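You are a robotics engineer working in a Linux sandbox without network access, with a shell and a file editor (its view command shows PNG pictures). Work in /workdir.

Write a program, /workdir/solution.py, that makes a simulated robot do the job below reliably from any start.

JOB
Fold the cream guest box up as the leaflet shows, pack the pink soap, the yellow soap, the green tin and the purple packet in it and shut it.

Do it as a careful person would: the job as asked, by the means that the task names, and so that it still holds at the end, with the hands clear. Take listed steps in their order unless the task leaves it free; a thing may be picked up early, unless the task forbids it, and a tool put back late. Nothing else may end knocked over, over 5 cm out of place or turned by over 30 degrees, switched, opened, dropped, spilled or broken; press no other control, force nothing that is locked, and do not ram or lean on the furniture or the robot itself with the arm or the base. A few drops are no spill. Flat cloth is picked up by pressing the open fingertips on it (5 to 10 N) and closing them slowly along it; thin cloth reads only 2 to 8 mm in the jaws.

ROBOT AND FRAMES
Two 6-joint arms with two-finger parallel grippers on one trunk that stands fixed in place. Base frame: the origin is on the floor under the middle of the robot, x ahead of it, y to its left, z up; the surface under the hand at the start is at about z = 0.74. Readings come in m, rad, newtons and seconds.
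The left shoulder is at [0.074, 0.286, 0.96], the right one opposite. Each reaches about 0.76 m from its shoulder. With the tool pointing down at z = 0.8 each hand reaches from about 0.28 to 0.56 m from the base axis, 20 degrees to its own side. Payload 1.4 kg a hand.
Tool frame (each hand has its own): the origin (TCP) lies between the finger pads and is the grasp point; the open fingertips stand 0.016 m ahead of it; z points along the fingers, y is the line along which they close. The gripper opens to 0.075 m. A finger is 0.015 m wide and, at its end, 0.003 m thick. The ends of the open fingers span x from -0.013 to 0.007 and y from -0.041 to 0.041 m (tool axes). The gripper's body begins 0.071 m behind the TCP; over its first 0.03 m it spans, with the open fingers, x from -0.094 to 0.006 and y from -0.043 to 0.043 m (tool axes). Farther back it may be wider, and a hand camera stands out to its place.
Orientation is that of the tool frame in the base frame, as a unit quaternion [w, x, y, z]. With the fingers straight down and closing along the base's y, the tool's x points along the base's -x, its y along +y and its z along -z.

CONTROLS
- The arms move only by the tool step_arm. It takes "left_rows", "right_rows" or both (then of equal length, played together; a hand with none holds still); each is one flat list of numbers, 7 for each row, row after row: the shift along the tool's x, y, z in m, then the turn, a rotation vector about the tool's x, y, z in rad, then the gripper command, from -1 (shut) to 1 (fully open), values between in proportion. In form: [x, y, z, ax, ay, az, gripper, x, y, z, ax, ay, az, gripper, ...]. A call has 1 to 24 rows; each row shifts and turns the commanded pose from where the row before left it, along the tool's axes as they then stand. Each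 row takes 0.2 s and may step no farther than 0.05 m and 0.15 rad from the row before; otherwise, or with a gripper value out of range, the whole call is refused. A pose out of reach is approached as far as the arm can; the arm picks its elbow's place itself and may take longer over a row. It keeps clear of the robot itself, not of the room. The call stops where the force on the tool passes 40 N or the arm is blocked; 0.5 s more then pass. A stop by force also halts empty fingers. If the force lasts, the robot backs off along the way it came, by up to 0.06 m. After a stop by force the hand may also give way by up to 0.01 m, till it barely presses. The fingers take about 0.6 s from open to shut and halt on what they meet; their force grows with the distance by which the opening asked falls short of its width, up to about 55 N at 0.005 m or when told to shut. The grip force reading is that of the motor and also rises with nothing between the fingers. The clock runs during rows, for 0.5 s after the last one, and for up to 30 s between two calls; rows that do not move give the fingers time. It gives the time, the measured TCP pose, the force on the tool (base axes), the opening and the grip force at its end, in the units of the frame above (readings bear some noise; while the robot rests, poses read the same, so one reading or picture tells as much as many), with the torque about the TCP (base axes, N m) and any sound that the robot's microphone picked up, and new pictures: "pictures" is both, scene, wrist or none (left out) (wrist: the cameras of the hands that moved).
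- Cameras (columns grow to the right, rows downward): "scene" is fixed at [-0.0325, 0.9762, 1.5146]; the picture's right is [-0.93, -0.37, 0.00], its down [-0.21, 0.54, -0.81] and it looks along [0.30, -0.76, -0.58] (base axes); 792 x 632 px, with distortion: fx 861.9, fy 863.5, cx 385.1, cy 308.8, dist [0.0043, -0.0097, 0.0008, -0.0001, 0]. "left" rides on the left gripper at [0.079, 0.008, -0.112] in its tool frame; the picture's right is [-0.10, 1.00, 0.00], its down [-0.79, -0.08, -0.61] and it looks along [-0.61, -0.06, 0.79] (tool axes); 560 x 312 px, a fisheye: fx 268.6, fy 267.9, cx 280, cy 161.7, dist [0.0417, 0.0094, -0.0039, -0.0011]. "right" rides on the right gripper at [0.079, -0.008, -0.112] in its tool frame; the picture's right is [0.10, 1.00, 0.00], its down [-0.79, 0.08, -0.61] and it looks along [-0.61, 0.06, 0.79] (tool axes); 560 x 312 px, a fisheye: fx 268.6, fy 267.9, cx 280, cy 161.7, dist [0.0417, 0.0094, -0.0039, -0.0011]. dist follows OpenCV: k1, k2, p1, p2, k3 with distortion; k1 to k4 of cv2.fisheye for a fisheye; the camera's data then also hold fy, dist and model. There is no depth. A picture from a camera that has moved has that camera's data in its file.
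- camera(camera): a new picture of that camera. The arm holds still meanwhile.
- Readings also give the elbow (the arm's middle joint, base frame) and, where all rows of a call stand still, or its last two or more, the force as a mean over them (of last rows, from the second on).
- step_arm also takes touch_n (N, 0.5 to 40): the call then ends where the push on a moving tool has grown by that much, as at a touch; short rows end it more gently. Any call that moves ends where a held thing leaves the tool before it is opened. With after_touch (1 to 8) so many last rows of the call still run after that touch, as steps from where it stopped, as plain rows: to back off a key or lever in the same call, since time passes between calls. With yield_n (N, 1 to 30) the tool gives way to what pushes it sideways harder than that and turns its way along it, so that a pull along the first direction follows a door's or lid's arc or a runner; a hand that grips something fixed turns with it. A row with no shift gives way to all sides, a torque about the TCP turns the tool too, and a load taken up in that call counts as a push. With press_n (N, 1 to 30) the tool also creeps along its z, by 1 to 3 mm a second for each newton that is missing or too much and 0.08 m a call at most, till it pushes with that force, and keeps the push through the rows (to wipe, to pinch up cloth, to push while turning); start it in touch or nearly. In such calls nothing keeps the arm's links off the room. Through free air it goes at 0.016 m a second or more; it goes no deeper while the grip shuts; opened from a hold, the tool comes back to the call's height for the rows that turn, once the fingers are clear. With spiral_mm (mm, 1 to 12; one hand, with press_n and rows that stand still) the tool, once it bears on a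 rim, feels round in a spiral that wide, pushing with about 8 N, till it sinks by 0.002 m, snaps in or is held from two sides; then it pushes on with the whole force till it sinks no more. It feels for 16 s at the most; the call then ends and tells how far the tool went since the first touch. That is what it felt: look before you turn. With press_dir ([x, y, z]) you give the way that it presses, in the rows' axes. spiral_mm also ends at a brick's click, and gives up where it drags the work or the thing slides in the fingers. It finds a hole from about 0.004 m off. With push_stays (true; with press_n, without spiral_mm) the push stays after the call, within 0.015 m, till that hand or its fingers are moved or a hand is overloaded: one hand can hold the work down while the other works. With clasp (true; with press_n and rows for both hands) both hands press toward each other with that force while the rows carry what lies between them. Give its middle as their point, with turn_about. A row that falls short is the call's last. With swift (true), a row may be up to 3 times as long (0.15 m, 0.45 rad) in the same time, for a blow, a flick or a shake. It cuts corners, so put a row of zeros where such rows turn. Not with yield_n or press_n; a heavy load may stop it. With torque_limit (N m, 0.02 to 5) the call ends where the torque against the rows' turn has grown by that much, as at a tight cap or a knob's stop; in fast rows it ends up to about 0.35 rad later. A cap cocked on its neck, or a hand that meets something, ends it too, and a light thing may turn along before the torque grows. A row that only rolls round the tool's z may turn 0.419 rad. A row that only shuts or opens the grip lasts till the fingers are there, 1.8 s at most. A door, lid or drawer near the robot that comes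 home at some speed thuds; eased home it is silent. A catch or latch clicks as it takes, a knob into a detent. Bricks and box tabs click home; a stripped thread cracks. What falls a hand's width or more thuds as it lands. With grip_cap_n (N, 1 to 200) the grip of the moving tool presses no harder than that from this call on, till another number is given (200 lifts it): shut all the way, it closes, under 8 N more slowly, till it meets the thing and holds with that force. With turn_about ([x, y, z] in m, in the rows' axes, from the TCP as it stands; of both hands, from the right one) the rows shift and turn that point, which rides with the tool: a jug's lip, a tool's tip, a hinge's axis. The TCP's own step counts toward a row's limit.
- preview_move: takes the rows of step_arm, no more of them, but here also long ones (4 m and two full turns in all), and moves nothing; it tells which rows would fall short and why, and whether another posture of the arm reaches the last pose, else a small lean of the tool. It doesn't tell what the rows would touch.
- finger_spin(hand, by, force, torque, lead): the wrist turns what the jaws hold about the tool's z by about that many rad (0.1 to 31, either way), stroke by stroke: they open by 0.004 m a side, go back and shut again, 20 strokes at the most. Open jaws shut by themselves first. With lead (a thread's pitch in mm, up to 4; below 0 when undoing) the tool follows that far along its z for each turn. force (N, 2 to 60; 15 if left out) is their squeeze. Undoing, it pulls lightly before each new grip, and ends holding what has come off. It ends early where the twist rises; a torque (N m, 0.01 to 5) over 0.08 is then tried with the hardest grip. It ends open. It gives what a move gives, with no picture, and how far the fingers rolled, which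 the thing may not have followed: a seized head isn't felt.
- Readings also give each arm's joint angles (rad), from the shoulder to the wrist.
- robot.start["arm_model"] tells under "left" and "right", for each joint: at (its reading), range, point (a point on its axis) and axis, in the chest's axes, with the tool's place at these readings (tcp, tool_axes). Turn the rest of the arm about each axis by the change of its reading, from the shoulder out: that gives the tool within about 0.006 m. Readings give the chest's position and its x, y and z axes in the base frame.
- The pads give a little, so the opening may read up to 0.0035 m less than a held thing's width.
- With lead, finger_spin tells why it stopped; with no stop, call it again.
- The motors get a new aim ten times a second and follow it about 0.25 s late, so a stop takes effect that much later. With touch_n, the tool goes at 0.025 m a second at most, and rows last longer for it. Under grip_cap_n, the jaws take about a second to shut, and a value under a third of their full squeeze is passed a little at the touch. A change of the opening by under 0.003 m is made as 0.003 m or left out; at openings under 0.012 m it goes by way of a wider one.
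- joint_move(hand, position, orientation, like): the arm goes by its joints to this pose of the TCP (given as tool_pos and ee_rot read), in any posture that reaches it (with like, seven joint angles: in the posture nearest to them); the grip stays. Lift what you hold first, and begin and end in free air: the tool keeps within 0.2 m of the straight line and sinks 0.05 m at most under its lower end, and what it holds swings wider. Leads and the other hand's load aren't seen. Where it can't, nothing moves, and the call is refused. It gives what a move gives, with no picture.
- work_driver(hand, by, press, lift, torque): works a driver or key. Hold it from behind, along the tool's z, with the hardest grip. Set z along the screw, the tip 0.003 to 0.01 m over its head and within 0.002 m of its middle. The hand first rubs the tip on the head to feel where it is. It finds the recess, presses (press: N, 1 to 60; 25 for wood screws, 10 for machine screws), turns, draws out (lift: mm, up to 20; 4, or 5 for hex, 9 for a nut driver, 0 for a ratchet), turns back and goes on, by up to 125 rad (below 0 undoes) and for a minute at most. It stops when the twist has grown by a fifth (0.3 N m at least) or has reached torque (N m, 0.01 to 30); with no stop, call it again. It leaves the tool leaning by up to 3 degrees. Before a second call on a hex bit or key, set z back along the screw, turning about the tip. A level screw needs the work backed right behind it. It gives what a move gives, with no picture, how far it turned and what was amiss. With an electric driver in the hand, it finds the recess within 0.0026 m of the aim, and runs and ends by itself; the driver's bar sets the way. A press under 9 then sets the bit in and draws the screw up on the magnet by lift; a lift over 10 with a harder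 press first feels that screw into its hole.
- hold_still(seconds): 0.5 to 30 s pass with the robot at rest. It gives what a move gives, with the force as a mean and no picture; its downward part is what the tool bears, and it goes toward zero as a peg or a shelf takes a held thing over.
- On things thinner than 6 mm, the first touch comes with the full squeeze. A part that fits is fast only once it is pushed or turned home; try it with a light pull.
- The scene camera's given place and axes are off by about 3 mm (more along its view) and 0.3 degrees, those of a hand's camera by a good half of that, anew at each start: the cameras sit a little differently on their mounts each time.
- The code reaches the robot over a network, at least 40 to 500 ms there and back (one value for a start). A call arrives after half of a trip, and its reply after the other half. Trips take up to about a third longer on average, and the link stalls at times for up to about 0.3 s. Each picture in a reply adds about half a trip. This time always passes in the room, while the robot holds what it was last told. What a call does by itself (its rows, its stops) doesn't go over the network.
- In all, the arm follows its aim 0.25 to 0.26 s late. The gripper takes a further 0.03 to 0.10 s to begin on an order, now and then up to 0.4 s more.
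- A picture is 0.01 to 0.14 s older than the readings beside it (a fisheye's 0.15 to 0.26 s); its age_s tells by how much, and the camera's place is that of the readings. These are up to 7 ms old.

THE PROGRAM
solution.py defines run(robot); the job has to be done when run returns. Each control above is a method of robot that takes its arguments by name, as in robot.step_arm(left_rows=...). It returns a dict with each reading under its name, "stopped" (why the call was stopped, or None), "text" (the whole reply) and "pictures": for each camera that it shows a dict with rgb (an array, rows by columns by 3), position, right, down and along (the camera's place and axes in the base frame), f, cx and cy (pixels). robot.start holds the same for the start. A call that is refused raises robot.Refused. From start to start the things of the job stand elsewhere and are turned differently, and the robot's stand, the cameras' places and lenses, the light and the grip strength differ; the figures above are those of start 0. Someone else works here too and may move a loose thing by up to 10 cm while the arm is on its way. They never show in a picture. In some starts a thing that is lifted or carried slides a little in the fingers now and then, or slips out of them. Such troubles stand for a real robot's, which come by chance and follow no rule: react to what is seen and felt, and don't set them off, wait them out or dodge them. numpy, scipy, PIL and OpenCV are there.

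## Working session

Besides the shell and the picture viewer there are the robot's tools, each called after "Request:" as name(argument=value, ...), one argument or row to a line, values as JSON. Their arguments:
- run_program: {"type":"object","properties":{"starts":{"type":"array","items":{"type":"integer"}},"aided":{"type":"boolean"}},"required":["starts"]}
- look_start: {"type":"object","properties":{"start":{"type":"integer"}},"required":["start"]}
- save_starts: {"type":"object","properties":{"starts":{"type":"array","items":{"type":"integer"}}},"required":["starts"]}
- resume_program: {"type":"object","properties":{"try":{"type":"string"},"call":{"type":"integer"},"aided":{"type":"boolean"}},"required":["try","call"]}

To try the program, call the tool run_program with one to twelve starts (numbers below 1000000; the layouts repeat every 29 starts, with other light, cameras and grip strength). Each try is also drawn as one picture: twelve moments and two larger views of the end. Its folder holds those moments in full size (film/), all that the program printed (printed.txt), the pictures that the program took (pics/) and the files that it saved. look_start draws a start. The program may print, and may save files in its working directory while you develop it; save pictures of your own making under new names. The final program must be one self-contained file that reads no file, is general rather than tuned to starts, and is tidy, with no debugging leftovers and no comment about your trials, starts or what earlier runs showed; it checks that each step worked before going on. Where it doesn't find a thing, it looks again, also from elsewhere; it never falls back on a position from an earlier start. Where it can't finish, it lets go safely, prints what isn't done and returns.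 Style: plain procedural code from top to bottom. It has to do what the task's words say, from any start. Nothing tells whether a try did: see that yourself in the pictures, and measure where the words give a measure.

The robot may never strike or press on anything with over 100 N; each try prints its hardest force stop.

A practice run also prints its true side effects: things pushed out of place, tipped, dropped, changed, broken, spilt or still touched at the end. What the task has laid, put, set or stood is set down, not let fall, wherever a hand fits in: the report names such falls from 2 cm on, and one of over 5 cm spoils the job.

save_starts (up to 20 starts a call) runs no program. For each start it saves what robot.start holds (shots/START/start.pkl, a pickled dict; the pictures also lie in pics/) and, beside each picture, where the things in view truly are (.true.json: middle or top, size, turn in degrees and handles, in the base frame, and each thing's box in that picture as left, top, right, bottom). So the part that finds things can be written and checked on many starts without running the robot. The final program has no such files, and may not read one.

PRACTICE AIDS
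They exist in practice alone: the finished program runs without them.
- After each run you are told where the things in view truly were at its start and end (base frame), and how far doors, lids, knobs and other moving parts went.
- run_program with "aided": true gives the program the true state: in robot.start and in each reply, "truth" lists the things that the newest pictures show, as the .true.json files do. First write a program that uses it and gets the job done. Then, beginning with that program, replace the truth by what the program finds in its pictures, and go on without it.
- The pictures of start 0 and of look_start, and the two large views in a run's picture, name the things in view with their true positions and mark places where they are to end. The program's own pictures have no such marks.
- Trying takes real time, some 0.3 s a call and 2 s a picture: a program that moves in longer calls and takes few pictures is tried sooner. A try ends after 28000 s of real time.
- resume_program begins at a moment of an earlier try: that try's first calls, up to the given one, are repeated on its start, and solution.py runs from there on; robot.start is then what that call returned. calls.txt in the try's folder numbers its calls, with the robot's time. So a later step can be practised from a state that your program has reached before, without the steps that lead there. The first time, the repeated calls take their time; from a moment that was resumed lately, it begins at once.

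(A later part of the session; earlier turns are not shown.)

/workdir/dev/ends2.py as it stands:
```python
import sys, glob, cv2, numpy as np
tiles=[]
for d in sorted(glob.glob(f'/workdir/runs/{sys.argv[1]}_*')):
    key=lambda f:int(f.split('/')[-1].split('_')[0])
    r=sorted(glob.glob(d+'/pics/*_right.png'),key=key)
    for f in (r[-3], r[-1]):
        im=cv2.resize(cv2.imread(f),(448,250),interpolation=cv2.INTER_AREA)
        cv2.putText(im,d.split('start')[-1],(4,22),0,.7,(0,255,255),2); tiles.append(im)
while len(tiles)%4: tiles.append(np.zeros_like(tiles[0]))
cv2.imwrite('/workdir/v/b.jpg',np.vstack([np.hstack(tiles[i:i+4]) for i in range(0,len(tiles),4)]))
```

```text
turn_up was stopped: the left side is not between the fingers
turn_up was stopped: the right side is not between the fingers
the box is folded, packed and shut

start 269: the program ran to its end; ended at 1366 s after 728 calls; force stops 0; side effects: none; picture: runs/100_start269/film.png
truly, at the start (base frame, m): cream guest box middle [0.444, 0.16, 0.741], turned -31.0 degrees; pink soap middle [0.426, -0.166, 0.756], turned 71.0 degrees; cream guest box inside top [0.444, 0.161, 0.743], turned -31.0 degrees; yellow soap middle [0.453, -0.086, 0.756], turned 71.0 degrees; green tin middle [0.354, -0.141, 0.755], turned 71.0 degrees; purple packet middle [0.381, -0.062, 0.756], turned 71.0 degrees; cream guest box left side middle [0.353, 0.215, 0.741], turned to 0.0 degrees (shut 90.0, open 0.0); cream guest box left front ear middle [0.308, 0.14, 0.741], turned to -0.0 degrees (shut 90.0, open 0.0); cream guest box front wall middle [0.398, 0.086, 0.741], turned to -0.0 degrees (shut 90.0, open 0.0); cream guest box wall top middle [0.387, 0.067, 0.741], turned to -0.0 degrees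 (shut 90.0, open 0.0); cream guest box inner wall middle [0.375, 0.047, 0.741], turned to 0.0 degrees (shut 90.0, open 0.0); cherry wood tray middle [0.404, -0.114, 0.746], turned 71.0 degrees; cream guest box left back ear middle [0.398, 0.288, 0.741], turned to 0.0 degrees (shut 90.0, open 0.0); cream guest box back wall middle [0.489, 0.233, 0.741], turned to -0.0 degrees (shut 90.0, open 0.0); cream guest box right side middle [0.534, 0.104, 0.741], turned to 0.0 degrees (shut 90.0, open 0.0); cream guest box right front ear middle [0.488, 0.03, 0.741], turned to -0.0 degrees (shut 90.0, open 0.0)
truly, at the end (base frame, m): cream guest box middle [0.365, 0.089, 0.741], turned -7.0 degrees; cream guest box inside top [0.366, 0.09, 0.743], turned -7.0 degrees; cherry wood tray middle [0.404, -0.114, 0.746], turned 71.0 degrees; cream guest box left back ear middle [0.31, 0.16, 0.761], turned to 89.3 degrees (shut 90.0, open 0.0); cream guest box wall top middle [0.358, 0.025, 0.78], turned to 95.0 degrees (shut 90.0, open 0.0); cream guest box front wall middle [0.357, 0.022, 0.761], turned to 89.3 degrees (shut 90.0, open 0.0); cream guest box left front ear middle [0.296, 0.033, 0.761], turned to 89.5 degrees (shut 90.0, open 0.0); cream guest box back wall middle [0.374, 0.156, 0.761], turned to 87.0 degrees (shut 90.0, open 0.0); cream guest box inner wall middle [0.358, 0.029, 0.761], turned to 84.0 degrees (shut 90.0, open 0.0); cream guest box left lid wing middle [0.285, 0.104, 0.763], turned to 91.5 degrees (shut 90.0, open 0.0); cream guest box left side middle [0.28, 0.099, 0.761], turned to 90.0 degrees (shut 90.0, open 0.0); cream guest box lid middle [0.366, 0.096, 0.777], turned to 96.1 degrees (shut 90.0, open 0.0); cream guest box right side middle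 [0.451, 0.078, 0.761], turned to 89.7 degrees (shut 90.0, open 0.0); muddy handkerchief middle [0.098, -0.582, 0.761], its own corners [[0.217, -0.502, 0.761], [0.024, -0.462, 0.761], [-0.017, -0.657, 0.761], [0.176, -0.696, 0.761]], 100% lying open; damp guest towel middle [0.452, -0.622, 0.775], its own corners [[0.544, -0.591, 0.763], [0.444, -0.536, 0.763], [0.294, -0.714, 0.763], [0.549, -0.728, 0.764]], 49% lying open
truly, parts that move: cream guest box left side turns from 90 (shut) to 0 (open) degrees: 0 at the start, 0 to 143.4 on the way, 90 at the end; cream guest box left front ear turns from 90 (shut) to 0 (open) degrees: -0 at the start, -16.1 to 146.6 on the way, 89.5 at the end; cream guest box front wall turns from 90 (shut) to 0 (open) degrees: -0 at the start, -1.2 to 90.8 on the way, 89.3 at the end; cream guest box wall top turns from 90 (shut) to 0 (open) degrees: -0 at the start, -0.1 to 98.7 on the way, 95 at the end; cream guest box inner wall turns from 90 (shut) to 0 (open) degrees: 0 at the start, 0 to 110.7 on the way, 84 at the end; cream guest box left back ear turns from 90 (shut) to 0 (open) degrees: 0 at the start, -16.6 to 146.9 on the way, 89.3 at the end; cream guest box back wall turns from 90 (shut) to 0 (open) degrees: -0 at the start, -0.2 to 90.7 on the way, 87 at the end; cream guest box right side turns from 90 (shut) to 0 (open) degrees: 0 at the start, 0 to 143.4 on the way, 89.7 at the end
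the box is folded, packed and shut

start 270: the program ran to its end; ended at 1351 s after 751 calls; force stops 0; side effects: none; picture: runs/100_start270/film.png
truly, at the start (base frame, m): cream guest box middle [0.519, 0.1, 0.741], turned 77.0 degrees; pink soap middle [0.52, -0.294, 0.756], turned 78.0 degrees; cream guest box inside top [0.517, 0.1, 0.743], turned 77.0 degrees; yellow soap middle [0.537, -0.212, 0.756], turned 78.0 degrees; green tin middle [0.446, -0.279, 0.755], turned 78.0 degrees; purple packet middle [0.463, -0.196, 0.756], turned 78.0 degrees; cream guest box left lid wing middle [0.332, 0.044, 0.741], turned to 0.0 degrees (shut 90.0, open 0.0); muddy handkerchief middle [0.147, -0.632, 0.761], its own corners [[0.267, -0.552, 0.761], [0.074, -0.512, 0.761], [0.033, -0.707, 0.761], [0.226, -0.747, 0.761]], 100% lying open; cream guest box lid flap middle [0.281, 0.154, 0.741], turned to 0.0 degrees (shut 90.0, open 0.0); cream guest box lid middle [0.356, 0.137, 0.741], turned to 0.0 degrees (shut 90.0, open 0.0); cream guest box left back ear middle [0.412, 0.016, 0.741], turned to 0.0 degrees (shut 90.0, open 0.0); cream guest box back wall middle [0.435, 0.119, 0.741], turned to -0.0 degrees (shut 90.0, open 0.0); cream guest box right lid wing middle [0.375, 0.232, 0.741], turned to 0.0 degrees (shut 90.0, open 0.0); damp guest towel middle [0.502, -0.672, 0.775], its own corners [[0.593, -0.641, 0.763], [0.494, -0.586, 0.763], [0.344, -0.764, 0.763], [0.599, -0.778, 0.764]], 49% lying open; cream guest box left side middle [0.495, -0.004, 0.741], turned to 0.0 degrees (shut 90.0, open 0.0); cream guest box right back ear middle [0.459, 0.222, 0.741], turned to 0.0 degrees (shut 90.0, open 0.0)
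truly, at the end (base frame, m): cream guest box middle [0.394, 0.09, 0.741], turned -8.0 degrees; cream guest box inside top [0.394, 0.091, 0.743], turned -8.0 degrees; cherry wood tray middle [0.491, -0.245, 0.746], turned 78.0 degrees; cream guest box left back ear middle [0.339, 0.162, 0.761], turned to 89.3 degrees (shut 90.0, open 0.0); cream guest box wall top middle [0.385, 0.027, 0.78], turned to 95.0 degrees (shut 90.0, open 0.0); cream guest box front wall middle [0.384, 0.024, 0.761], turned to 89.3 degrees (shut 90.0, open 0.0); cream guest box left front ear middle [0.323, 0.036, 0.761], turned to 89.5 degrees (shut 90.0, open 0.0); cream guest box inner wall middle [0.385, 0.031, 0.761], turned to 84.0 degrees (shut 90.0, open 0.0); cream guest box back wall middle [0.403, 0.157, 0.761], turned to 87.0 degrees (shut 90.0, open 0.0); cream guest box right front ear middle [0.446, 0.018, 0.761], turned to 89.5 degrees (shut 90.0, open 0.0); cream guest box left lid wing middle [0.314, 0.107, 0.763], turned to 92.0 degrees (shut 90.0, open 0.0); cream guest box left side middle [0.308, 0.102, 0.761], turned to 89.9 degrees (shut 90.0, open 0.0); cream guest box lid middle [0.395, 0.097, 0.777], turned to 96.1 degrees (shut 90.0, open 0.0); cream guest box right side middle [0.479, 0.077, 0.761], turned to 89.8 degrees (shut 90.0, open 0.0); cream guest box right lid wing middle [0.475, 0.083, 0.763], turned to 91.1 degrees (shut 90.0, open 0.0)
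truly, parts that move: cream guest box left lid wing turns from 90 (shut) to 0 (open) degrees: 0 at the start, 0 to 155.4 on the way, 92 at the end; cream guest box lid flap turns from 90 (shut) to 0 (open) degrees: 0 at the start, -18.3 to 98.6 on the way, 83.2 at the end; cream guest box lid turns from 90 (shut) to 0 (open) degrees: 0 at the start, -1.3 to 96.1 on the way, 96.1 at the end; cream guest box left back ear turns from 90 (shut) to 0 (open) degrees: 0 at the start, -12.2 to 146.5 on the way, 89.3 at the end; cream guest box back wall turns from 90 (shut) to 0 (open) degrees: -0 at the start, -0.3 to 90.7 on the way, 87 at the end; cream guest box right lid wing turns from 90 (shut) to 0 (open) degrees: 0 at the start, 0 to 154.1 on the way, 91.1 at the end; cream guest box left side turns from 90 (shut) to 0 (open) degrees: 0 at the start, 0 to 141.8 on the way, 89.9 at the end; cream guest box right back ear turns from 90 (shut) to 0 (open) degrees: 0 at the start, -23.4 to 146.5 on the way, 90 at the end
pack was stopped: the pink soap has been moved
the box is folded, packed and shut

start 271: the program ran to its end; ended at 1519 s after 777 calls; force stops 1, the hardest at 40 N; side effects: none; picture: runs/100_start271/film.png
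truly, at the start (base frame, m): cream guest box middle [0.47, 0.163, 0.741], turned -173.0 degrees; pink soap middle [0.329, -0.213, 0.756], turned -16.0 degrees; cream guest box inside top [0.47, 0.161, 0.743], turned -173.0 degrees; yellow soap middle [0.409, -0.237, 0.756], turned -16.0 degrees; green tin middle [0.35, -0.14, 0.755], turned -16.0 degrees; purple packet middle [0.43, -0.164, 0.756], turned -16.0 degrees; cream guest box right side middle [0.364, 0.15, 0.741], turned to 0.0 degrees (shut 90.0, open 0.0); cream guest box right back ear middle [0.375, 0.065, 0.741], turned to 0.0 degrees (shut 90.0, open 0.0); cream guest box right front ear middle [0.354, 0.237, 0.741], turned to -0.0 degrees (shut 90.0, open 0.0); cream guest box right lid wing middle [0.395, -0.018, 0.741], turned to 0.0 degrees (shut 90.0, open 0.0); cherry wood tray middle [0.38, -0.189, 0.746], turned -16.0 degrees; cream guest box back wall middle [0.48, 0.077, 0.741], turned to -0.0 degrees (shut 90.0, open 0.0); cream guest box front wall middle [0.459, 0.248, 0.741], turned to -0.0 degrees (shut 90.0, open 0.0); cream guest box wall top middle [0.456, 0.271, 0.741], turned to -0.0 degrees (shut 90.0, open 0.0); cream guest box inner wall middle [0.454, 0.293, 0.741], turned to 0.0 degrees (shut 90.0, open 0.0); cream guest box lid middle [0.49, -0.003, 0.741], turned to 0.0 degrees (shut 90.0, open 0.0)
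truly, at the end (base frame, m): cream guest box middle [0.368, 0.078, 0.741], turned -9.0 degrees; cream guest box inside top [0.368, 0.08, 0.743], turned -9.0 degrees; cherry wood tray middle [0.38, -0.189, 0.746], turned -16.0 degrees; cream guest box wall top middle [0.358, 0.016, 0.78], turned to 94.9 degrees (shut 90.0, open 0.0); cream guest box front wall middle [0.357, 0.012, 0.761], turned to 89.3 degrees (shut 90.0, open 0.0); cream guest box left back ear middle [0.314, 0.151, 0.761], turned to 89.3 degrees (shut 90.0, open 0.0); cream guest box left front ear middle [0.296, 0.025, 0.761], turned to 89.5 degrees (shut 90.0, open 0.0); cream guest box inner wall middle [0.359, 0.019, 0.761], turned to 84.0 degrees (shut 90.0, open 0.0); cream guest box back wall middle [0.378, 0.145, 0.761], turned to 87.0 degrees (shut 90.0, open 0.0); cream guest box left lid wing middle [0.288, 0.096, 0.763], turned to 92.0 degrees (shut 90.0, open 0.0); cream guest box left side middle [0.282, 0.092, 0.761], turned to 89.8 degrees (shut 90.0, open 0.0); cream guest box lid middle [0.369, 0.085, 0.777], turned to 96.1 degrees (shut 90.0, open 0.0); cream guest box right side middle [0.453, 0.065, 0.761], turned to 89.8 degrees (shut 90.0, open 0.0); muddy handkerchief middle [0.097, -0.582, 0.761], its own corners [[0.217, -0.502, 0.761], [0.024, -0.462, 0.761], [-0.017, -0.657, 0.761], [0.176, -0.697, 0.761]], 100% lying open; damp guest towel middle [0.452, -0.622, 0.775], its own corners [[0.543, -0.591, 0.763], [0.444, -0.536, 0.763], [0.294, -0.714, 0.763], [0.549, -0.728, 0.764]], 49% lying open
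truly, parts that move: cream guest box right side turns from 90 (shut) to 0 (open) degrees: 0 at the start, 0 to 149.7 on the way, 89.8 at the end; cream guest box right back ear turns from 90 (shut) to 0 (open) degrees: 0 at the start, -34.7 to 146.7 on the way, 90.1 at the end; cream guest box right front ear turns from 90 (shut) to 0 (open) degrees: -0 at the start, -34 to 146.4 on the way, 89.5 at the end; cream guest box right lid wing turns from 90 (shut) to 0 (open) degrees: 0 at the start, -0.1 to 152.8 on the way, 91.4 at the end; cream guest box back wall turns from 90 (shut) to 0 (open) degrees: -0 at the start, -0.2 to 90.7 on the way, 87 at the end; cream guest box front wall turns from 90 (shut) to 0 (open) degrees: -0 at the start, -2 to 90.7 on the way, 89.3 at the end; cream guest box wall top turns from 90 (shut) to 0 (open) degrees: -0 at the start, -0.1 to 98 on the way, 94.9 at the end; cream guest box inner wall turns from 90 (shut) to 0 (open) degrees: 0 at the start, -0.1 to 110.8 on the way, 84 at the end
turn_up was stopped: the left side is not between the fingers
raise_front was stopped: stopped in row 7 (left hand): the force on the tool passed its limit at 40 N (the readings are from after the stop)
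the box is folded, packed and shut

start 272: the program ran to its end; ended at 1289 s after 715 calls; force stops 0; side effects: none; picture: runs/100_start272/film.png
truly, at the start (base frame, m): cream guest box middle [0.55, 0.217, 0.741], turned 44.0 degrees; pink soap middle [0.386, -0.159, 0.756], turned -6.0 degrees; cream guest box inside top [0.549, 0.219, 0.743], turned 44.0 degrees; yellow soap middle [0.47, -0.167, 0.756], turned -6.0 degrees; green tin middle [0.394, -0.083, 0.755], turned -6.0 degrees; purple packet middle [0.477, -0.091, 0.756], turned -6.0 degrees; damp guest towel middle [0.502, -0.622, 0.775], its own corners [[0.593, -0.591, 0.763], [0.494, -0.536, 0.763], [0.344, -0.714, 0.763], [0.599, -0.728, 0.764]], 49% lying open; muddy handkerchief middle [0.147, -0.582, 0.761], its own corners [[0.267, -0.502, 0.761], [0.074, -0.462, 0.761], [0.033, -0.657, 0.761], [0.226, -0.697, 0.761]], 100% lying open; cream guest box left back ear middle [0.415, 0.206, 0.741], turned to 0.0 degrees (shut 90.0, open 0.0); cream guest box left lid wing middle [0.363, 0.273, 0.741], turned to 0.0 degrees (shut 90.0, open 0.0); cream guest box left side middle [0.474, 0.144, 0.741], turned to 0.0 degrees (shut 90.0, open 0.0); cream guest box left front ear middle [0.534, 0.081, 0.741], turned to -0.0 degrees (shut 90.0, open 0.0); cream guest box back wall middle [0.491, 0.28, 0.741], turned to -0.0 degrees (shut 90.0, open 0.0); cream guest box lid middle [0.435, 0.338, 0.741], turned to 0.0 degrees (shut 90.0, open 0.0); cream guest box lid flap middle [0.382, 0.394, 0.741], turned to 0.0 degrees (shut 90.0, open 0.0); cherry wood tray middle [0.432, -0.125, 0.746], turned -6.0 degrees
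truly, at the end (base frame, m): cream guest box middle [0.387, 0.084, 0.741], turned -8.0 degrees; cream guest box inside top [0.387, 0.085, 0.743], turned -8.0 degrees; cherry wood tray middle [0.432, -0.125, 0.746], turned -6.0 degrees; cream guest box wall top middle [0.378, 0.021, 0.78], turned to 95.0 degrees (shut 90.0, open 0.0); cream guest box front wall middle [0.378, 0.017, 0.761], turned to 89.3 degrees (shut 90.0, open 0.0); cream guest box left front ear middle [0.317, 0.03, 0.761], turned to 89.5 degrees (shut 90.0, open 0.0); cream guest box back wall middle [0.397, 0.151, 0.761], turned to 87.0 degrees (shut 90.0, open 0.0); cream guest box inner wall middle [0.379, 0.024, 0.761], turned to 84.0 degrees (shut 90.0, open 0.0); cream guest box left lid wing middle [0.307, 0.1, 0.763], turned to 92.0 degrees (shut 90.0, open 0.0); cream guest box left side middle [0.302, 0.096, 0.761], turned to 89.9 degrees (shut 90.0, open 0.0); cream guest box lid middle [0.388, 0.091, 0.777], turned to 96.1 degrees (shut 90.0, open 0.0); muddy handkerchief middle [0.147, -0.582, 0.761], its own corners [[0.267, -0.502, 0.761], [0.074, -0.462, 0.761], [0.033, -0.657, 0.761], [0.226, -0.697, 0.761]], 100% lying open; cream guest box right side middle [0.473, 0.071, 0.761], turned to 89.7 degrees (shut 90.0, open 0.0); damp guest towel middle [0.502, -0.622, 0.775], its own corners [[0.593, -0.591, 0.763], [0.494, -0.536, 0.763], [0.344, -0.714, 0.763], [0.599, -0.728, 0.764]], 49% lying open
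truly, parts that move: cream guest box left back ear turns from 90 (shut) to 0 (open) degrees: 0 at the start, -16.5 to 146.9 on the way, 89.3 at the end; cream guest box left lid wing turns from 90 (shut) to 0 (open) degrees: 0 at the start, 0 to 154.8 on the way, 92 at the end; cream guest box left side turns from 90 (shut) to 0 (open) degrees: 0 at the start, 0 to 143.4 on the way, 89.9 at the end; cream guest box left front ear turns from 90 (shut) to 0 (open) degrees: -0 at the start, -16 to 146.9 on the way, 89.5 at the end; cream guest box back wall turns from 90 (shut) to 0 (open) degrees: -0 at the start, -0.2 to 90.7 on the way, 87 at the end; cream guest box lid turns from 90 (shut) to 0 (open) degrees: 0 at the start, -0.1 to 96.1 on the way, 96.1 at the end; cream guest box lid flap turns from 90 (shut) to 0 (open) degrees: 0 at the start, -18.4 to 103.9 on the way, 83.2 at the end; cream guest box right lid wing turns from 90 (shut) to 0 (open) degrees: 0 at the start, 0 to 153.3 on the way, 91.7 at the end
the box is folded, packed and shut

start 273: the program ran to its end; ended at 1452 s after 724 calls; force stops 0; side effects: none; picture: runs/100_start273/film.png
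truly, at the start (base frame, m): cream guest box middle [0.382, 0.158, 0.741], turned 165.0 degrees; pink soap middle [0.391, -0.279, 0.756], turned 34.0 degrees; cream guest box inside top [0.382, 0.157, 0.743], turned 165.0 degrees; yellow soap middle [0.461, -0.232, 0.756], turned 34.0 degrees; green tin middle [0.349, -0.216, 0.755], turned 34.0 degrees; purple packet middle [0.419, -0.169, 0.756], turned 34.0 degrees; cream guest box back wall middle [0.36, 0.075, 0.741], turned to -0.0 degrees (shut 90.0, open 0.0); cream guest box right back ear middle [0.258, 0.102, 0.741], turned to 0.0 degrees (shut 90.0, open 0.0); cherry wood tray middle [0.405, -0.224, 0.746], turned 34.0 degrees; cream guest box lid middle [0.34, -0.004, 0.741], turned to 0.0 degrees (shut 90.0, open 0.0); cream guest box right lid wing middle [0.246, 0.018, 0.741], turned to 0.0 degrees (shut 90.0, open 0.0); cream guest box right side middle [0.279, 0.185, 0.741], turned to 0.0 degrees (shut 90.0, open 0.0); cream guest box left back ear middle [0.463, 0.049, 0.741], turned to 0.0 degrees (shut 90.0, open 0.0); cream guest box left lid wing middle [0.432, -0.03, 0.741], turned to 0.0 degrees (shut 90.0, open 0.0); cream guest box lid flap middle [0.32, -0.078, 0.741], turned to 0.0 degrees (shut 90.0, open 0.0); cream guest box left side middle [0.485, 0.131, 0.741], turned to 0.0 degrees (shut 90.0, open 0.0)
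truly, at the end (base frame, m): cream guest box middle [0.377, 0.084, 0.741], turned -7.0 degrees; cream guest box inside top [0.377, 0.086, 0.743], turned -7.0 degrees; cherry wood tray middle [0.405, -0.224, 0.746], turned 34.0 degrees; cream guest box wall top middle [0.369, 0.021, 0.78], turned to 95.0 degrees (shut 90.0, open 0.0); cream guest box left back ear middle [0.321, 0.155, 0.761], turned to 89.3 degrees (shut 90.0, open 0.0); cream guest box front wall middle [0.368, 0.018, 0.761], turned to 89.3 degrees (shut 90.0, open 0.0); cream guest box left front ear middle [0.307, 0.029, 0.761], turned to 89.5 degrees (shut 90.0, open 0.0); cream guest box inner wall middle [0.369, 0.025, 0.761], turned to 84.0 degrees (shut 90.0, open 0.0); cream guest box back wall middle [0.385, 0.151, 0.761], turned to 87.0 degrees (shut 90.0, open 0.0); cream guest box left lid wing middle [0.296, 0.1, 0.763], turned to 91.2 degrees (shut 90.0, open 0.0); cream guest box left side middle [0.291, 0.095, 0.761], turned to 89.9 degrees (shut 90.0, open 0.0); cream guest box lid middle [0.378, 0.091, 0.777], turned to 96.1 degrees (shut 90.0, open 0.0); cream guest box right side middle [0.463, 0.073, 0.761], turned to 89.8 degrees (shut 90.0, open 0.0)
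truly, parts that move: cream guest box back wall turns from 90 (shut) to 0 (open) degrees: -0 at the start, -0.2 to 90.7 on the way, 87 at the end; cream guest box right back ear turns from 90 (shut) to 0 (open) degrees: 0 at the start, -28.6 to 146.7 on the way, 90 at the end; cream guest box lid turns from 90 (shut) to 0 (open) degrees: 0 at the start, 0 to 96.1 on the way, 96.1 at the end; cream guest box right lid wing turns from 90 (shut) to 0 (open) degrees: 0 at the start, -0.3 to 155 on the way, 92.7 at the end; cream guest box right side turns from 90 (shut) to 0 (open) degrees: 0 at the start, 0 to 148.3 on the way, 89.8 at the end; cream guest box left back ear turns from 90 (shut) to 0 (open) degrees: 0 at the start, -9.5 to 146.5 on the way, 89.3 at the end; cream guest box left lid wing turns from 90 (shut) to 0 (open) degrees: 0 at the start, 0 to 154 on the way, 91.2 at the end; cream guest box lid flap turns from 90 (shut) to 0 (open) degrees: 0 at the start, -16.9 to 97.4 on the way, 83.2 at the end
the box is folded, packed and shut

start 274: the program ran to its end; ended at 1218 s after 699 calls; force stops 0; side effects: none; picture: runs/100_start274/film.png
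truly, at the start (base frame, m): cream guest box middle [0.391, 0.182, 0.741], turned -30.0 degrees; pink soap middle [0.397, -0.226, 0.756], turned 19.0 degrees; cream guest box inside top [0.391, 0.184, 0.743], turned -30.0 degrees; yellow soap middle [0.476, -0.199, 0.756], turned 19.0 degrees; green tin middle [0.372, -0.154, 0.755], turned 19.0 degrees; purple packet middle [0.451, -0.127, 0.756], turned 19.0 degrees; cherry wood tray middle [0.424, -0.177, 0.746], turned 19.0 degrees; cream guest box inner wall middle [0.324, 0.069, 0.741], turned to 0.0 degrees (shut 90.0, open 0.0); cream guest box wall top middle [0.335, 0.088, 0.741], turned to -0.0 degrees (shut 90.0, open 0.0); cream guest box left front ear middle [0.255, 0.16, 0.741], turned to -0.0 degrees (shut 90.0, open 0.0); cream guest box front wall middle [0.347, 0.108, 0.741], turned to -0.0 degrees (shut 90.0, open 0.0); cream guest box left side middle [0.299, 0.236, 0.741], turned to 0.0 degrees (shut 90.0, open 0.0); cream guest box right front ear middle [0.438, 0.053, 0.741], turned to -0.0 degrees (shut 90.0, open 0.0); cream guest box right side middle [0.482, 0.129, 0.741], turned to 0.0 degrees (shut 90.0, open 0.0); cream guest box left back ear middle [0.342, 0.31, 0.741], turned to 0.0 degrees (shut 90.0, open 0.0); cream guest box back wall middle [0.434, 0.257, 0.741], turned to -0.0 degrees (shut 90.0, open 0.0)
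truly, at the end (base frame, m): cream guest box middle [0.375, 0.08, 0.741], turned -7.0 degrees; cream guest box inside top [0.376, 0.082, 0.743], turned -7.0 degrees; cherry wood tray middle [0.424, -0.176, 0.746], turned 19.0 degrees; cream guest box wall top middle [0.367, 0.017, 0.78], turned to 95.0 degrees (shut 90.0, open 0.0); cream guest box front wall middle [0.367, 0.014, 0.761], turned to 89.3 degrees (shut 90.0, open 0.0); cream guest box left front ear middle [0.306, 0.025, 0.761], turned to 89.5 degrees (shut 90.0, open 0.0); cream guest box inner wall middle [0.368, 0.021, 0.761], turned to 84.0 degrees (shut 90.0, open 0.0); cream guest box back wall middle [0.384, 0.147, 0.761], turned to 87.0 degrees (shut 90.0, open 0.0); cream guest box left lid wing middle [0.295, 0.096, 0.763], turned to 91.6 degrees (shut 90.0, open 0.0); cream guest box left side middle [0.29, 0.091, 0.761], turned to 89.7 degrees (shut 90.0, open 0.0); cream guest box lid middle [0.376, 0.087, 0.777], turned to 96.1 degrees (shut 90.0, open 0.0); cream guest box right side middle [0.461, 0.069, 0.761], turned to 89.7 degrees (shut 90.0, open 0.0)
truly, parts that move: cream guest box inner wall turns from 90 (shut) to 0 (open) degrees: 0 at the start, -0.4 to 110.8 on the way, 84 at the end; cream guest box wall top turns from 90 (shut) to 0 (open) degrees: -0 at the start, -0.1 to 97.7 on the way, 95 at the end; cream guest box left front ear turns from 90 (shut) to 0 (open) degrees: -0 at the start, -10.9 to 146.9 on the way, 89.5 at the end; cream guest box front wall turns from 90 (shut) to 0 (open) degrees: -0 at the start, -1.5 to 90.1 on the way, 89.3 at the end; cream guest box left side turns from 90 (shut) to 0 (open) degrees: 0 at the start, 0 to 141.3 on the way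, 89.7 at the end; cream guest box right front ear turns from 90 (shut) to 0 (open) degrees: -0 at the start, -24.7 to 147.2 on the way, 89.5 at the end; cream guest box right side turns from 90 (shut) to 0 (open) degrees: 0 at the start, 0 to 146.7 on the way, 89.7 at the end; cream guest box left back ear turns from 90 (shut) to 0 (open) degrees: 0 at the start, -11.2 to 146.8 on the way, 89.3 at the end
the box is folded, packed and shut

start 275: the program ran to its end; ended at 1331 s after 705 calls; force stops 0; side effects: none; picture: runs/100_start275/film.png
truly, at the start (base frame, m): cream guest box middle [0.366, 0.147, 0.741], turned 31.0 degrees; pink soap middle [0.307, -0.222, 0.756], turned 52.0 degrees; cream guest box inside top [0.365, 0.148, 0.743], turned 31.0 degrees; yellow soap middle [0.359, -0.156, 0.756], turned 52.0 degrees; green tin middle [0.248, -0.175, 0.755], turned 52.0 degrees; purple packet middle [0.3, -0.109, 0.756], turned 52.0 degrees; cream guest box left side middle [0.275, 0.092, 0.741], turned to 0.0 degrees (shut 90.0, open 0.0); cherry wood tray middle [0.303, -0.166, 0.746], turned 52.0 degrees; cream guest box left back ear middle [0.231, 0.165, 0.741], turned to 0.0 degrees (shut 90.0, open 0.0); cream guest box left front ear middle [0.321, 0.017, 0.741], turned to -0.0 degrees (shut 90.0, open 0.0); cream guest box back wall middle [0.322, 0.221, 0.741], turned to -0.0 degrees (shut 90.0, open 0.0); cream guest box front wall middle [0.411, 0.073, 0.741], turned to -0.0 degrees (shut 90.0, open 0.0); cream guest box wall top middle [0.423, 0.053, 0.741], turned to -0.0 degrees (shut 90.0, open 0.0); cream guest box inner wall middle [0.434, 0.034, 0.741], turned to 0.0 degrees (shut 90.0, open 0.0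); cream guest box left lid wing middle [0.196, 0.242, 0.741], turned to 0.0 degrees (shut 90.0, open 0.0); cream guest box right side middle [0.457, 0.202, 0.741], turned to 0.0 degrees (shut 90.0, open 0.0)
truly, at the end (base frame, m): cream guest box middle [0.38, 0.089, 0.741], turned -8.0 degrees; cream guest box inside top [0.381, 0.091, 0.743], turned -8.0 degrees; cherry wood tray middle [0.303, -0.166, 0.746], turned 52.0 degrees; cream guest box left back ear middle [0.326, 0.161, 0.761], turned to 89.3 degrees (shut 90.0, open 0.0); cream guest box wall top middle [0.371, 0.026, 0.78], turned to 95.0 degrees (shut 90.0, open 0.0); cream guest box front wall middle [0.371, 0.023, 0.761], turned to 89.3 degrees (shut 90.0, open 0.0); cream guest box left front ear middle [0.31, 0.036, 0.761], turned to 89.5 degrees (shut 90.0, open 0.0); cream guest box inner wall middle [0.372, 0.03, 0.761], turned to 84.0 degrees (shut 90.0, open 0.0); cream guest box back wall middle [0.39, 0.156, 0.761], turned to 87.0 degrees (shut 90.0, open 0.0); cream guest box left lid wing middle [0.301, 0.106, 0.763], turned to 92.2 degrees (shut 90.0, open 0.0); cream guest box left side middle [0.295, 0.102, 0.761], turned to 89.9 degrees (shut 90.0, open 0.0); cream guest box lid middle [0.381, 0.096, 0.777], turned to 96.1 degrees (shut 90.0, open 0.0); damp guest towel middle [0.352, -0.622, 0.775], its own corners [[0.443, -0.591, 0.763], [0.344, -0.536, 0.763], [0.194, -0.714, 0.763], [0.449, -0.728, 0.764]], 49% lying open; cream guest box right side middle [0.466, 0.077, 0.761], turned to 89.7 degrees (shut 90.0, open 0.0)
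truly, parts that move: cream guest box left side turns from 90 (shut) to 0 (open) degrees: 0 at the start, 0 to 142.4 on the way, 89.9 at the end; cream guest box left back ear turns from 90 (shut) to 0 (open) degrees: 0 at the start, -13.5 to 146.7 on the way, 89.3 at the end; cream guest box left front ear turns from 90 (shut) to 0 (open) degrees: -0 at the start, -13.1 to 146.8 on the way, 89.5 at the end; cream guest box back wall turns from 90 (shut) to 0 (open) degrees: -0 at the start, -0.2 to 90.7 on the way, 87 at the end; cream guest box front wall turns from 90 (shut) to 0 (open) degrees: -0 at the start, -1.8 to 90 on the way, 89.3 at the end; cream guest box wall top turns from 90 (shut) to 0 (open) degrees: -0 at the start, -0.1 to 98 on the way, 95 at the end; cream guest box inner wall turns from 90 (shut) to 0 (open) degrees: 0 at the start, -4.7 to 110 on the way, 84 at the end; cream guest box left lid wing turns from 90 (shut) to 0 (open) degrees: 0 at the start, 0 to 155.2 on the way, 92.2 at the end
the box is folded, packed and shut

start 276: the program ran to its end; ended at 1381 s after 740 calls; force stops 0; side effects: none; picture: runs/100_start276/film.png
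truly, at the start (base frame, m): cream guest box middle [0.442, 0.07, 0.741], turned 33.0 degrees; pink soap middle [0.506, -0.255, 0.756], turned 87.0 degrees; cream guest box inside top [0.441, 0.071, 0.743], turned 33.0 degrees; yellow soap middle [0.51, -0.171, 0.756], turned 87.0 degrees; green tin middle [0.43, -0.251, 0.755], turned 87.0 degrees; purple packet middle [0.434, -0.167, 0.756], turned 87.0 degrees; cherry wood tray middle [0.47, -0.211, 0.746], turned 87.0 degrees; cream guest box left back ear middle [0.307, 0.085, 0.741], turned to 0.0 degrees (shut 90.0, open 0.0); cream guest box left side middle [0.352, 0.012, 0.741], turned to 0.0 degrees (shut 90.0, open 0.0); cream guest box left front ear middle [0.399, -0.061, 0.741], turned to -0.0 degrees (shut 90.0, open 0.0); cream guest box left lid wing middle [0.269, 0.161, 0.741], turned to 0.0 degrees (shut 90.0, open 0.0); cream guest box back wall middle [0.395, 0.142, 0.741], turned to -0.0 degrees (shut 90.0, open 0.0); cream guest box lid middle [0.352, 0.211, 0.741], turned to 0.0 degrees (shut 90.0, open 0.0); cream guest box inner wall middle [0.513, -0.041, 0.741], turned to 0.0 degrees (shut 90.0, open 0.0); cream guest box wall top middle [0.5, -0.023, 0.741], turned to -0.0 degrees (shut 90.0, open 0.0); cream guest box front wall middle [0.488, -0.003, 0.741], turned to -0.0 degrees (shut 90.0, open 0.0)
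truly, at the end (base frame, m): cream guest box middle [0.381, 0.081, 0.741], turned -7.0 degrees; cream guest box inside top [0.381, 0.083, 0.743], turned -7.0 degrees; cherry wood tray middle [0.47, -0.211, 0.746], turned 87.0 degrees; cream guest box wall top middle [0.373, 0.018, 0.78], turned to 95.0 degrees (shut 90.0, open 0.0); cream guest box front wall middle [0.373, 0.015, 0.761], turned to 89.3 degrees (shut 90.0, open 0.0); cream guest box left back ear middle [0.325, 0.152, 0.761], turned to 89.3 degrees (shut 90.0, open 0.0); cream guest box left front ear middle [0.312, 0.026, 0.761], turned to 89.5 degrees (shut 90.0, open 0.0); cream guest box inner wall middle [0.374, 0.022, 0.761], turned to 84.0 degrees (shut 90.0, open 0.0); cream guest box back wall middle [0.39, 0.149, 0.761], turned to 87.0 degrees (shut 90.0, open 0.0); cream guest box left lid wing middle [0.301, 0.097, 0.763], turned to 91.5 degrees (shut 90.0, open 0.0); cream guest box left side middle [0.295, 0.092, 0.761], turned to 89.9 degrees (shut 90.0, open 0.0); cream guest box lid middle [0.382, 0.089, 0.777], turned to 96.1 degrees (shut 90.0, open 0.0); cream guest box right side middle [0.467, 0.071, 0.761], turned to 89.7 degrees (shut 90.0, open 0.0); cream guest box right lid wing middle [0.463, 0.077, 0.763], turned to 90.4 degrees (shut 90.0, open 0.0)
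truly, parts that move: cream guest box left back ear turns from 90 (shut) to 0 (open) degrees: 0 at the start, -12.7 to 147 on the way, 89.3 at the end; cream guest box left side turns from 90 (shut) to 0 (open) degrees: 0 at the start, 0 to 142.1 on the way, 89.9 at the end; cream guest box left front ear turns from 90 (shut) to 0 (open) degrees: -0 at the start, -12.4 to 146.6 on the way, 89.5 at the end; cream guest box left lid wing turns from 90 (shut) to 0 (open) degrees: 0 at the start, 0 to 154.6 on the way, 91.5 at the end; cream guest box back wall turns from 90 (shut) to 0 (open) degrees: -0 at the start, -0.2 to 90.7 on the way, 87 at the end; cream guest box lid turns from 90 (shut) to 0 (open) degrees: 0 at the start, 0 to 96.1 on the way, 96.1 at the end; cream guest box inner wall turns from 90 (shut) to 0 (open) degrees: 0 at the start, -3.9 to 110.2 on the way, 84 at the end; cream guest box wall top turns from 90 (shut) to 0 (open) degrees: -0 at the start, -0.1 to 98.6 on the way, 95 at the end
turn_up was stopped: the right side is not between the fingers
the box is folded, packed and shut

start 277: the program ran to its end; ended at 1395 s after 786 calls; force stops 0; side effects: none; picture: runs/100_start277/film.png
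truly, at the start (base frame, m): cream guest box middle [0.517, 0.135, 0.741], turned -22.0 degrees; pink soap middle [0.378, -0.156, 0.756], turned -46.0 degrees; cream guest box inside top [0.518, 0.137, 0.743], turned -22.0 degrees; yellow soap middle [0.437, -0.216, 0.756], turned -46.0 degrees; green tin middle [0.432, -0.102, 0.755], turned -46.0 degrees; purple packet middle [0.491, -0.162, 0.756], turned -46.0 degrees; cherry wood tray middle [0.435, -0.159, 0.746], turned -46.0 degrees; cream guest box left front ear middle [0.386, 0.094, 0.741], turned to -0.0 degrees (shut 90.0, open 0.0); cream guest box left side middle [0.419, 0.175, 0.741], turned to 0.0 degrees (shut 90.0, open 0.0); cream guest box front wall middle [0.485, 0.055, 0.741], turned to -0.0 degrees (shut 90.0, open 0.0); cream guest box wall top middle [0.477, 0.034, 0.741], turned to -0.0 degrees (shut 90.0, open 0.0); cream guest box inner wall middle [0.468, 0.013, 0.741], turned to 0.0 degrees (shut 90.0, open 0.0); cream guest box left back ear middle [0.451, 0.254, 0.741], turned to 0.0 degrees (shut 90.0, open 0.0); cream guest box back wall middle [0.55, 0.215, 0.741], turned to -0.0 degrees (shut 90.0, open 0.0); cream guest box left lid wing middle [0.492, 0.329, 0.741], turned to 0.0 degrees (shut 90.0, open 0.0); cream guest box right front ear middle [0.583, 0.014, 0.741], turned to -0.0 degrees (shut 90.0, open 0.0)
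truly, at the end (base frame, m): cream guest box middle [0.385, 0.083, 0.741], turned -6.0 degrees; cream guest box inside top [0.385, 0.085, 0.743], turned -6.0 degrees; cherry wood tray middle [0.435, -0.159, 0.746], turned -46.0 degrees; cream guest box wall top middle [0.378, 0.02, 0.78], turned to 95.0 degrees (shut 90.0, open 0.0); cream guest box left back ear middle [0.328, 0.153, 0.761], turned to 89.3 degrees (shut 90.0, open 0.0); cream guest box left front ear middle [0.316, 0.027, 0.761], turned to 89.5 degrees (shut 90.0, open 0.0); cream guest box front wall middle [0.378, 0.016, 0.761], turned to 89.3 degrees (shut 90.0, open 0.0); cream guest box inner wall middle [0.378, 0.024, 0.761], turned to 84.0 degrees (shut 90.0, open 0.0); cream guest box back wall middle [0.392, 0.15, 0.761], turned to 87.0 degrees (shut 90.0, open 0.0); cream guest box left lid wing middle [0.304, 0.097, 0.763], turned to 91.7 degrees (shut 90.0, open 0.0); cream guest box left side middle [0.299, 0.092, 0.761], turned to 89.7 degrees (shut 90.0, open 0.0); cream guest box lid middle [0.386, 0.09, 0.777], turned to 96.1 degrees (shut 90.0, open 0.0); muddy handkerchief middle [0.147, -0.582, 0.761], its own corners [[0.267, -0.502, 0.761], [0.074, -0.462, 0.761], [0.033, -0.657, 0.761], [0.226, -0.697, 0.761]], 100% lying open; cream guest box right side middle [0.471, 0.073, 0.761], turned to 89.7 degrees (shut 90.0, open 0.0); damp guest towel middle [0.502, -0.622, 0.775], its own corners [[0.593, -0.591, 0.763], [0.494, -0.536, 0.763], [0.344, -0.714, 0.763], [0.599, -0.728, 0.764]], 49% lying open
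truly, parts that move: cream guest box left front ear turns from 90 (shut) to 0 (open) degrees: -0 at the start, -20.5 to 146.6 on the way, 89.5 at the end; cream guest box left side turns from 90 (shut) to 0 (open) degrees: 0 at the start, 0 to 145.2 on the way, 89.7 at the end; cream guest box front wall turns from 90 (shut) to 0 (open) degrees: -0 at the start, -2 to 90.7 on the way, 89.3 at the end; cream guest box wall top turns from 90 (shut) to 0 (open) degrees: -0 at the start, -0.1 to 98.6 on the way, 95 at the end; cream guest box inner wall turns from 90 (shut) to 0 (open) degrees: 0 at the start, -2.6 to 110.8 on the way, 84 at the end; cream guest box left back ear turns from 90 (shut) to 0 (open) degrees: 0 at the start, -21 to 146.2 on the way, 89.3 at the end; cream guest box back wall turns from 90 (shut) to 0 (open) degrees: -0 at the start, -0.3 to 90.7 on the way, 87 at the end; cream guest box left lid wing turns from 90 (shut) to 0 (open) degrees: 0 at the start, -0.4 to 155 on the way, 91.7 at the end
pack was stopped: the green tin is not between the fingers
the box is folded, packed and shut
```

```bash
cd /workdir && cp solution.py dev/banked_100.py && python3 dev/ends2.py 100
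```

```text
(no output)
```

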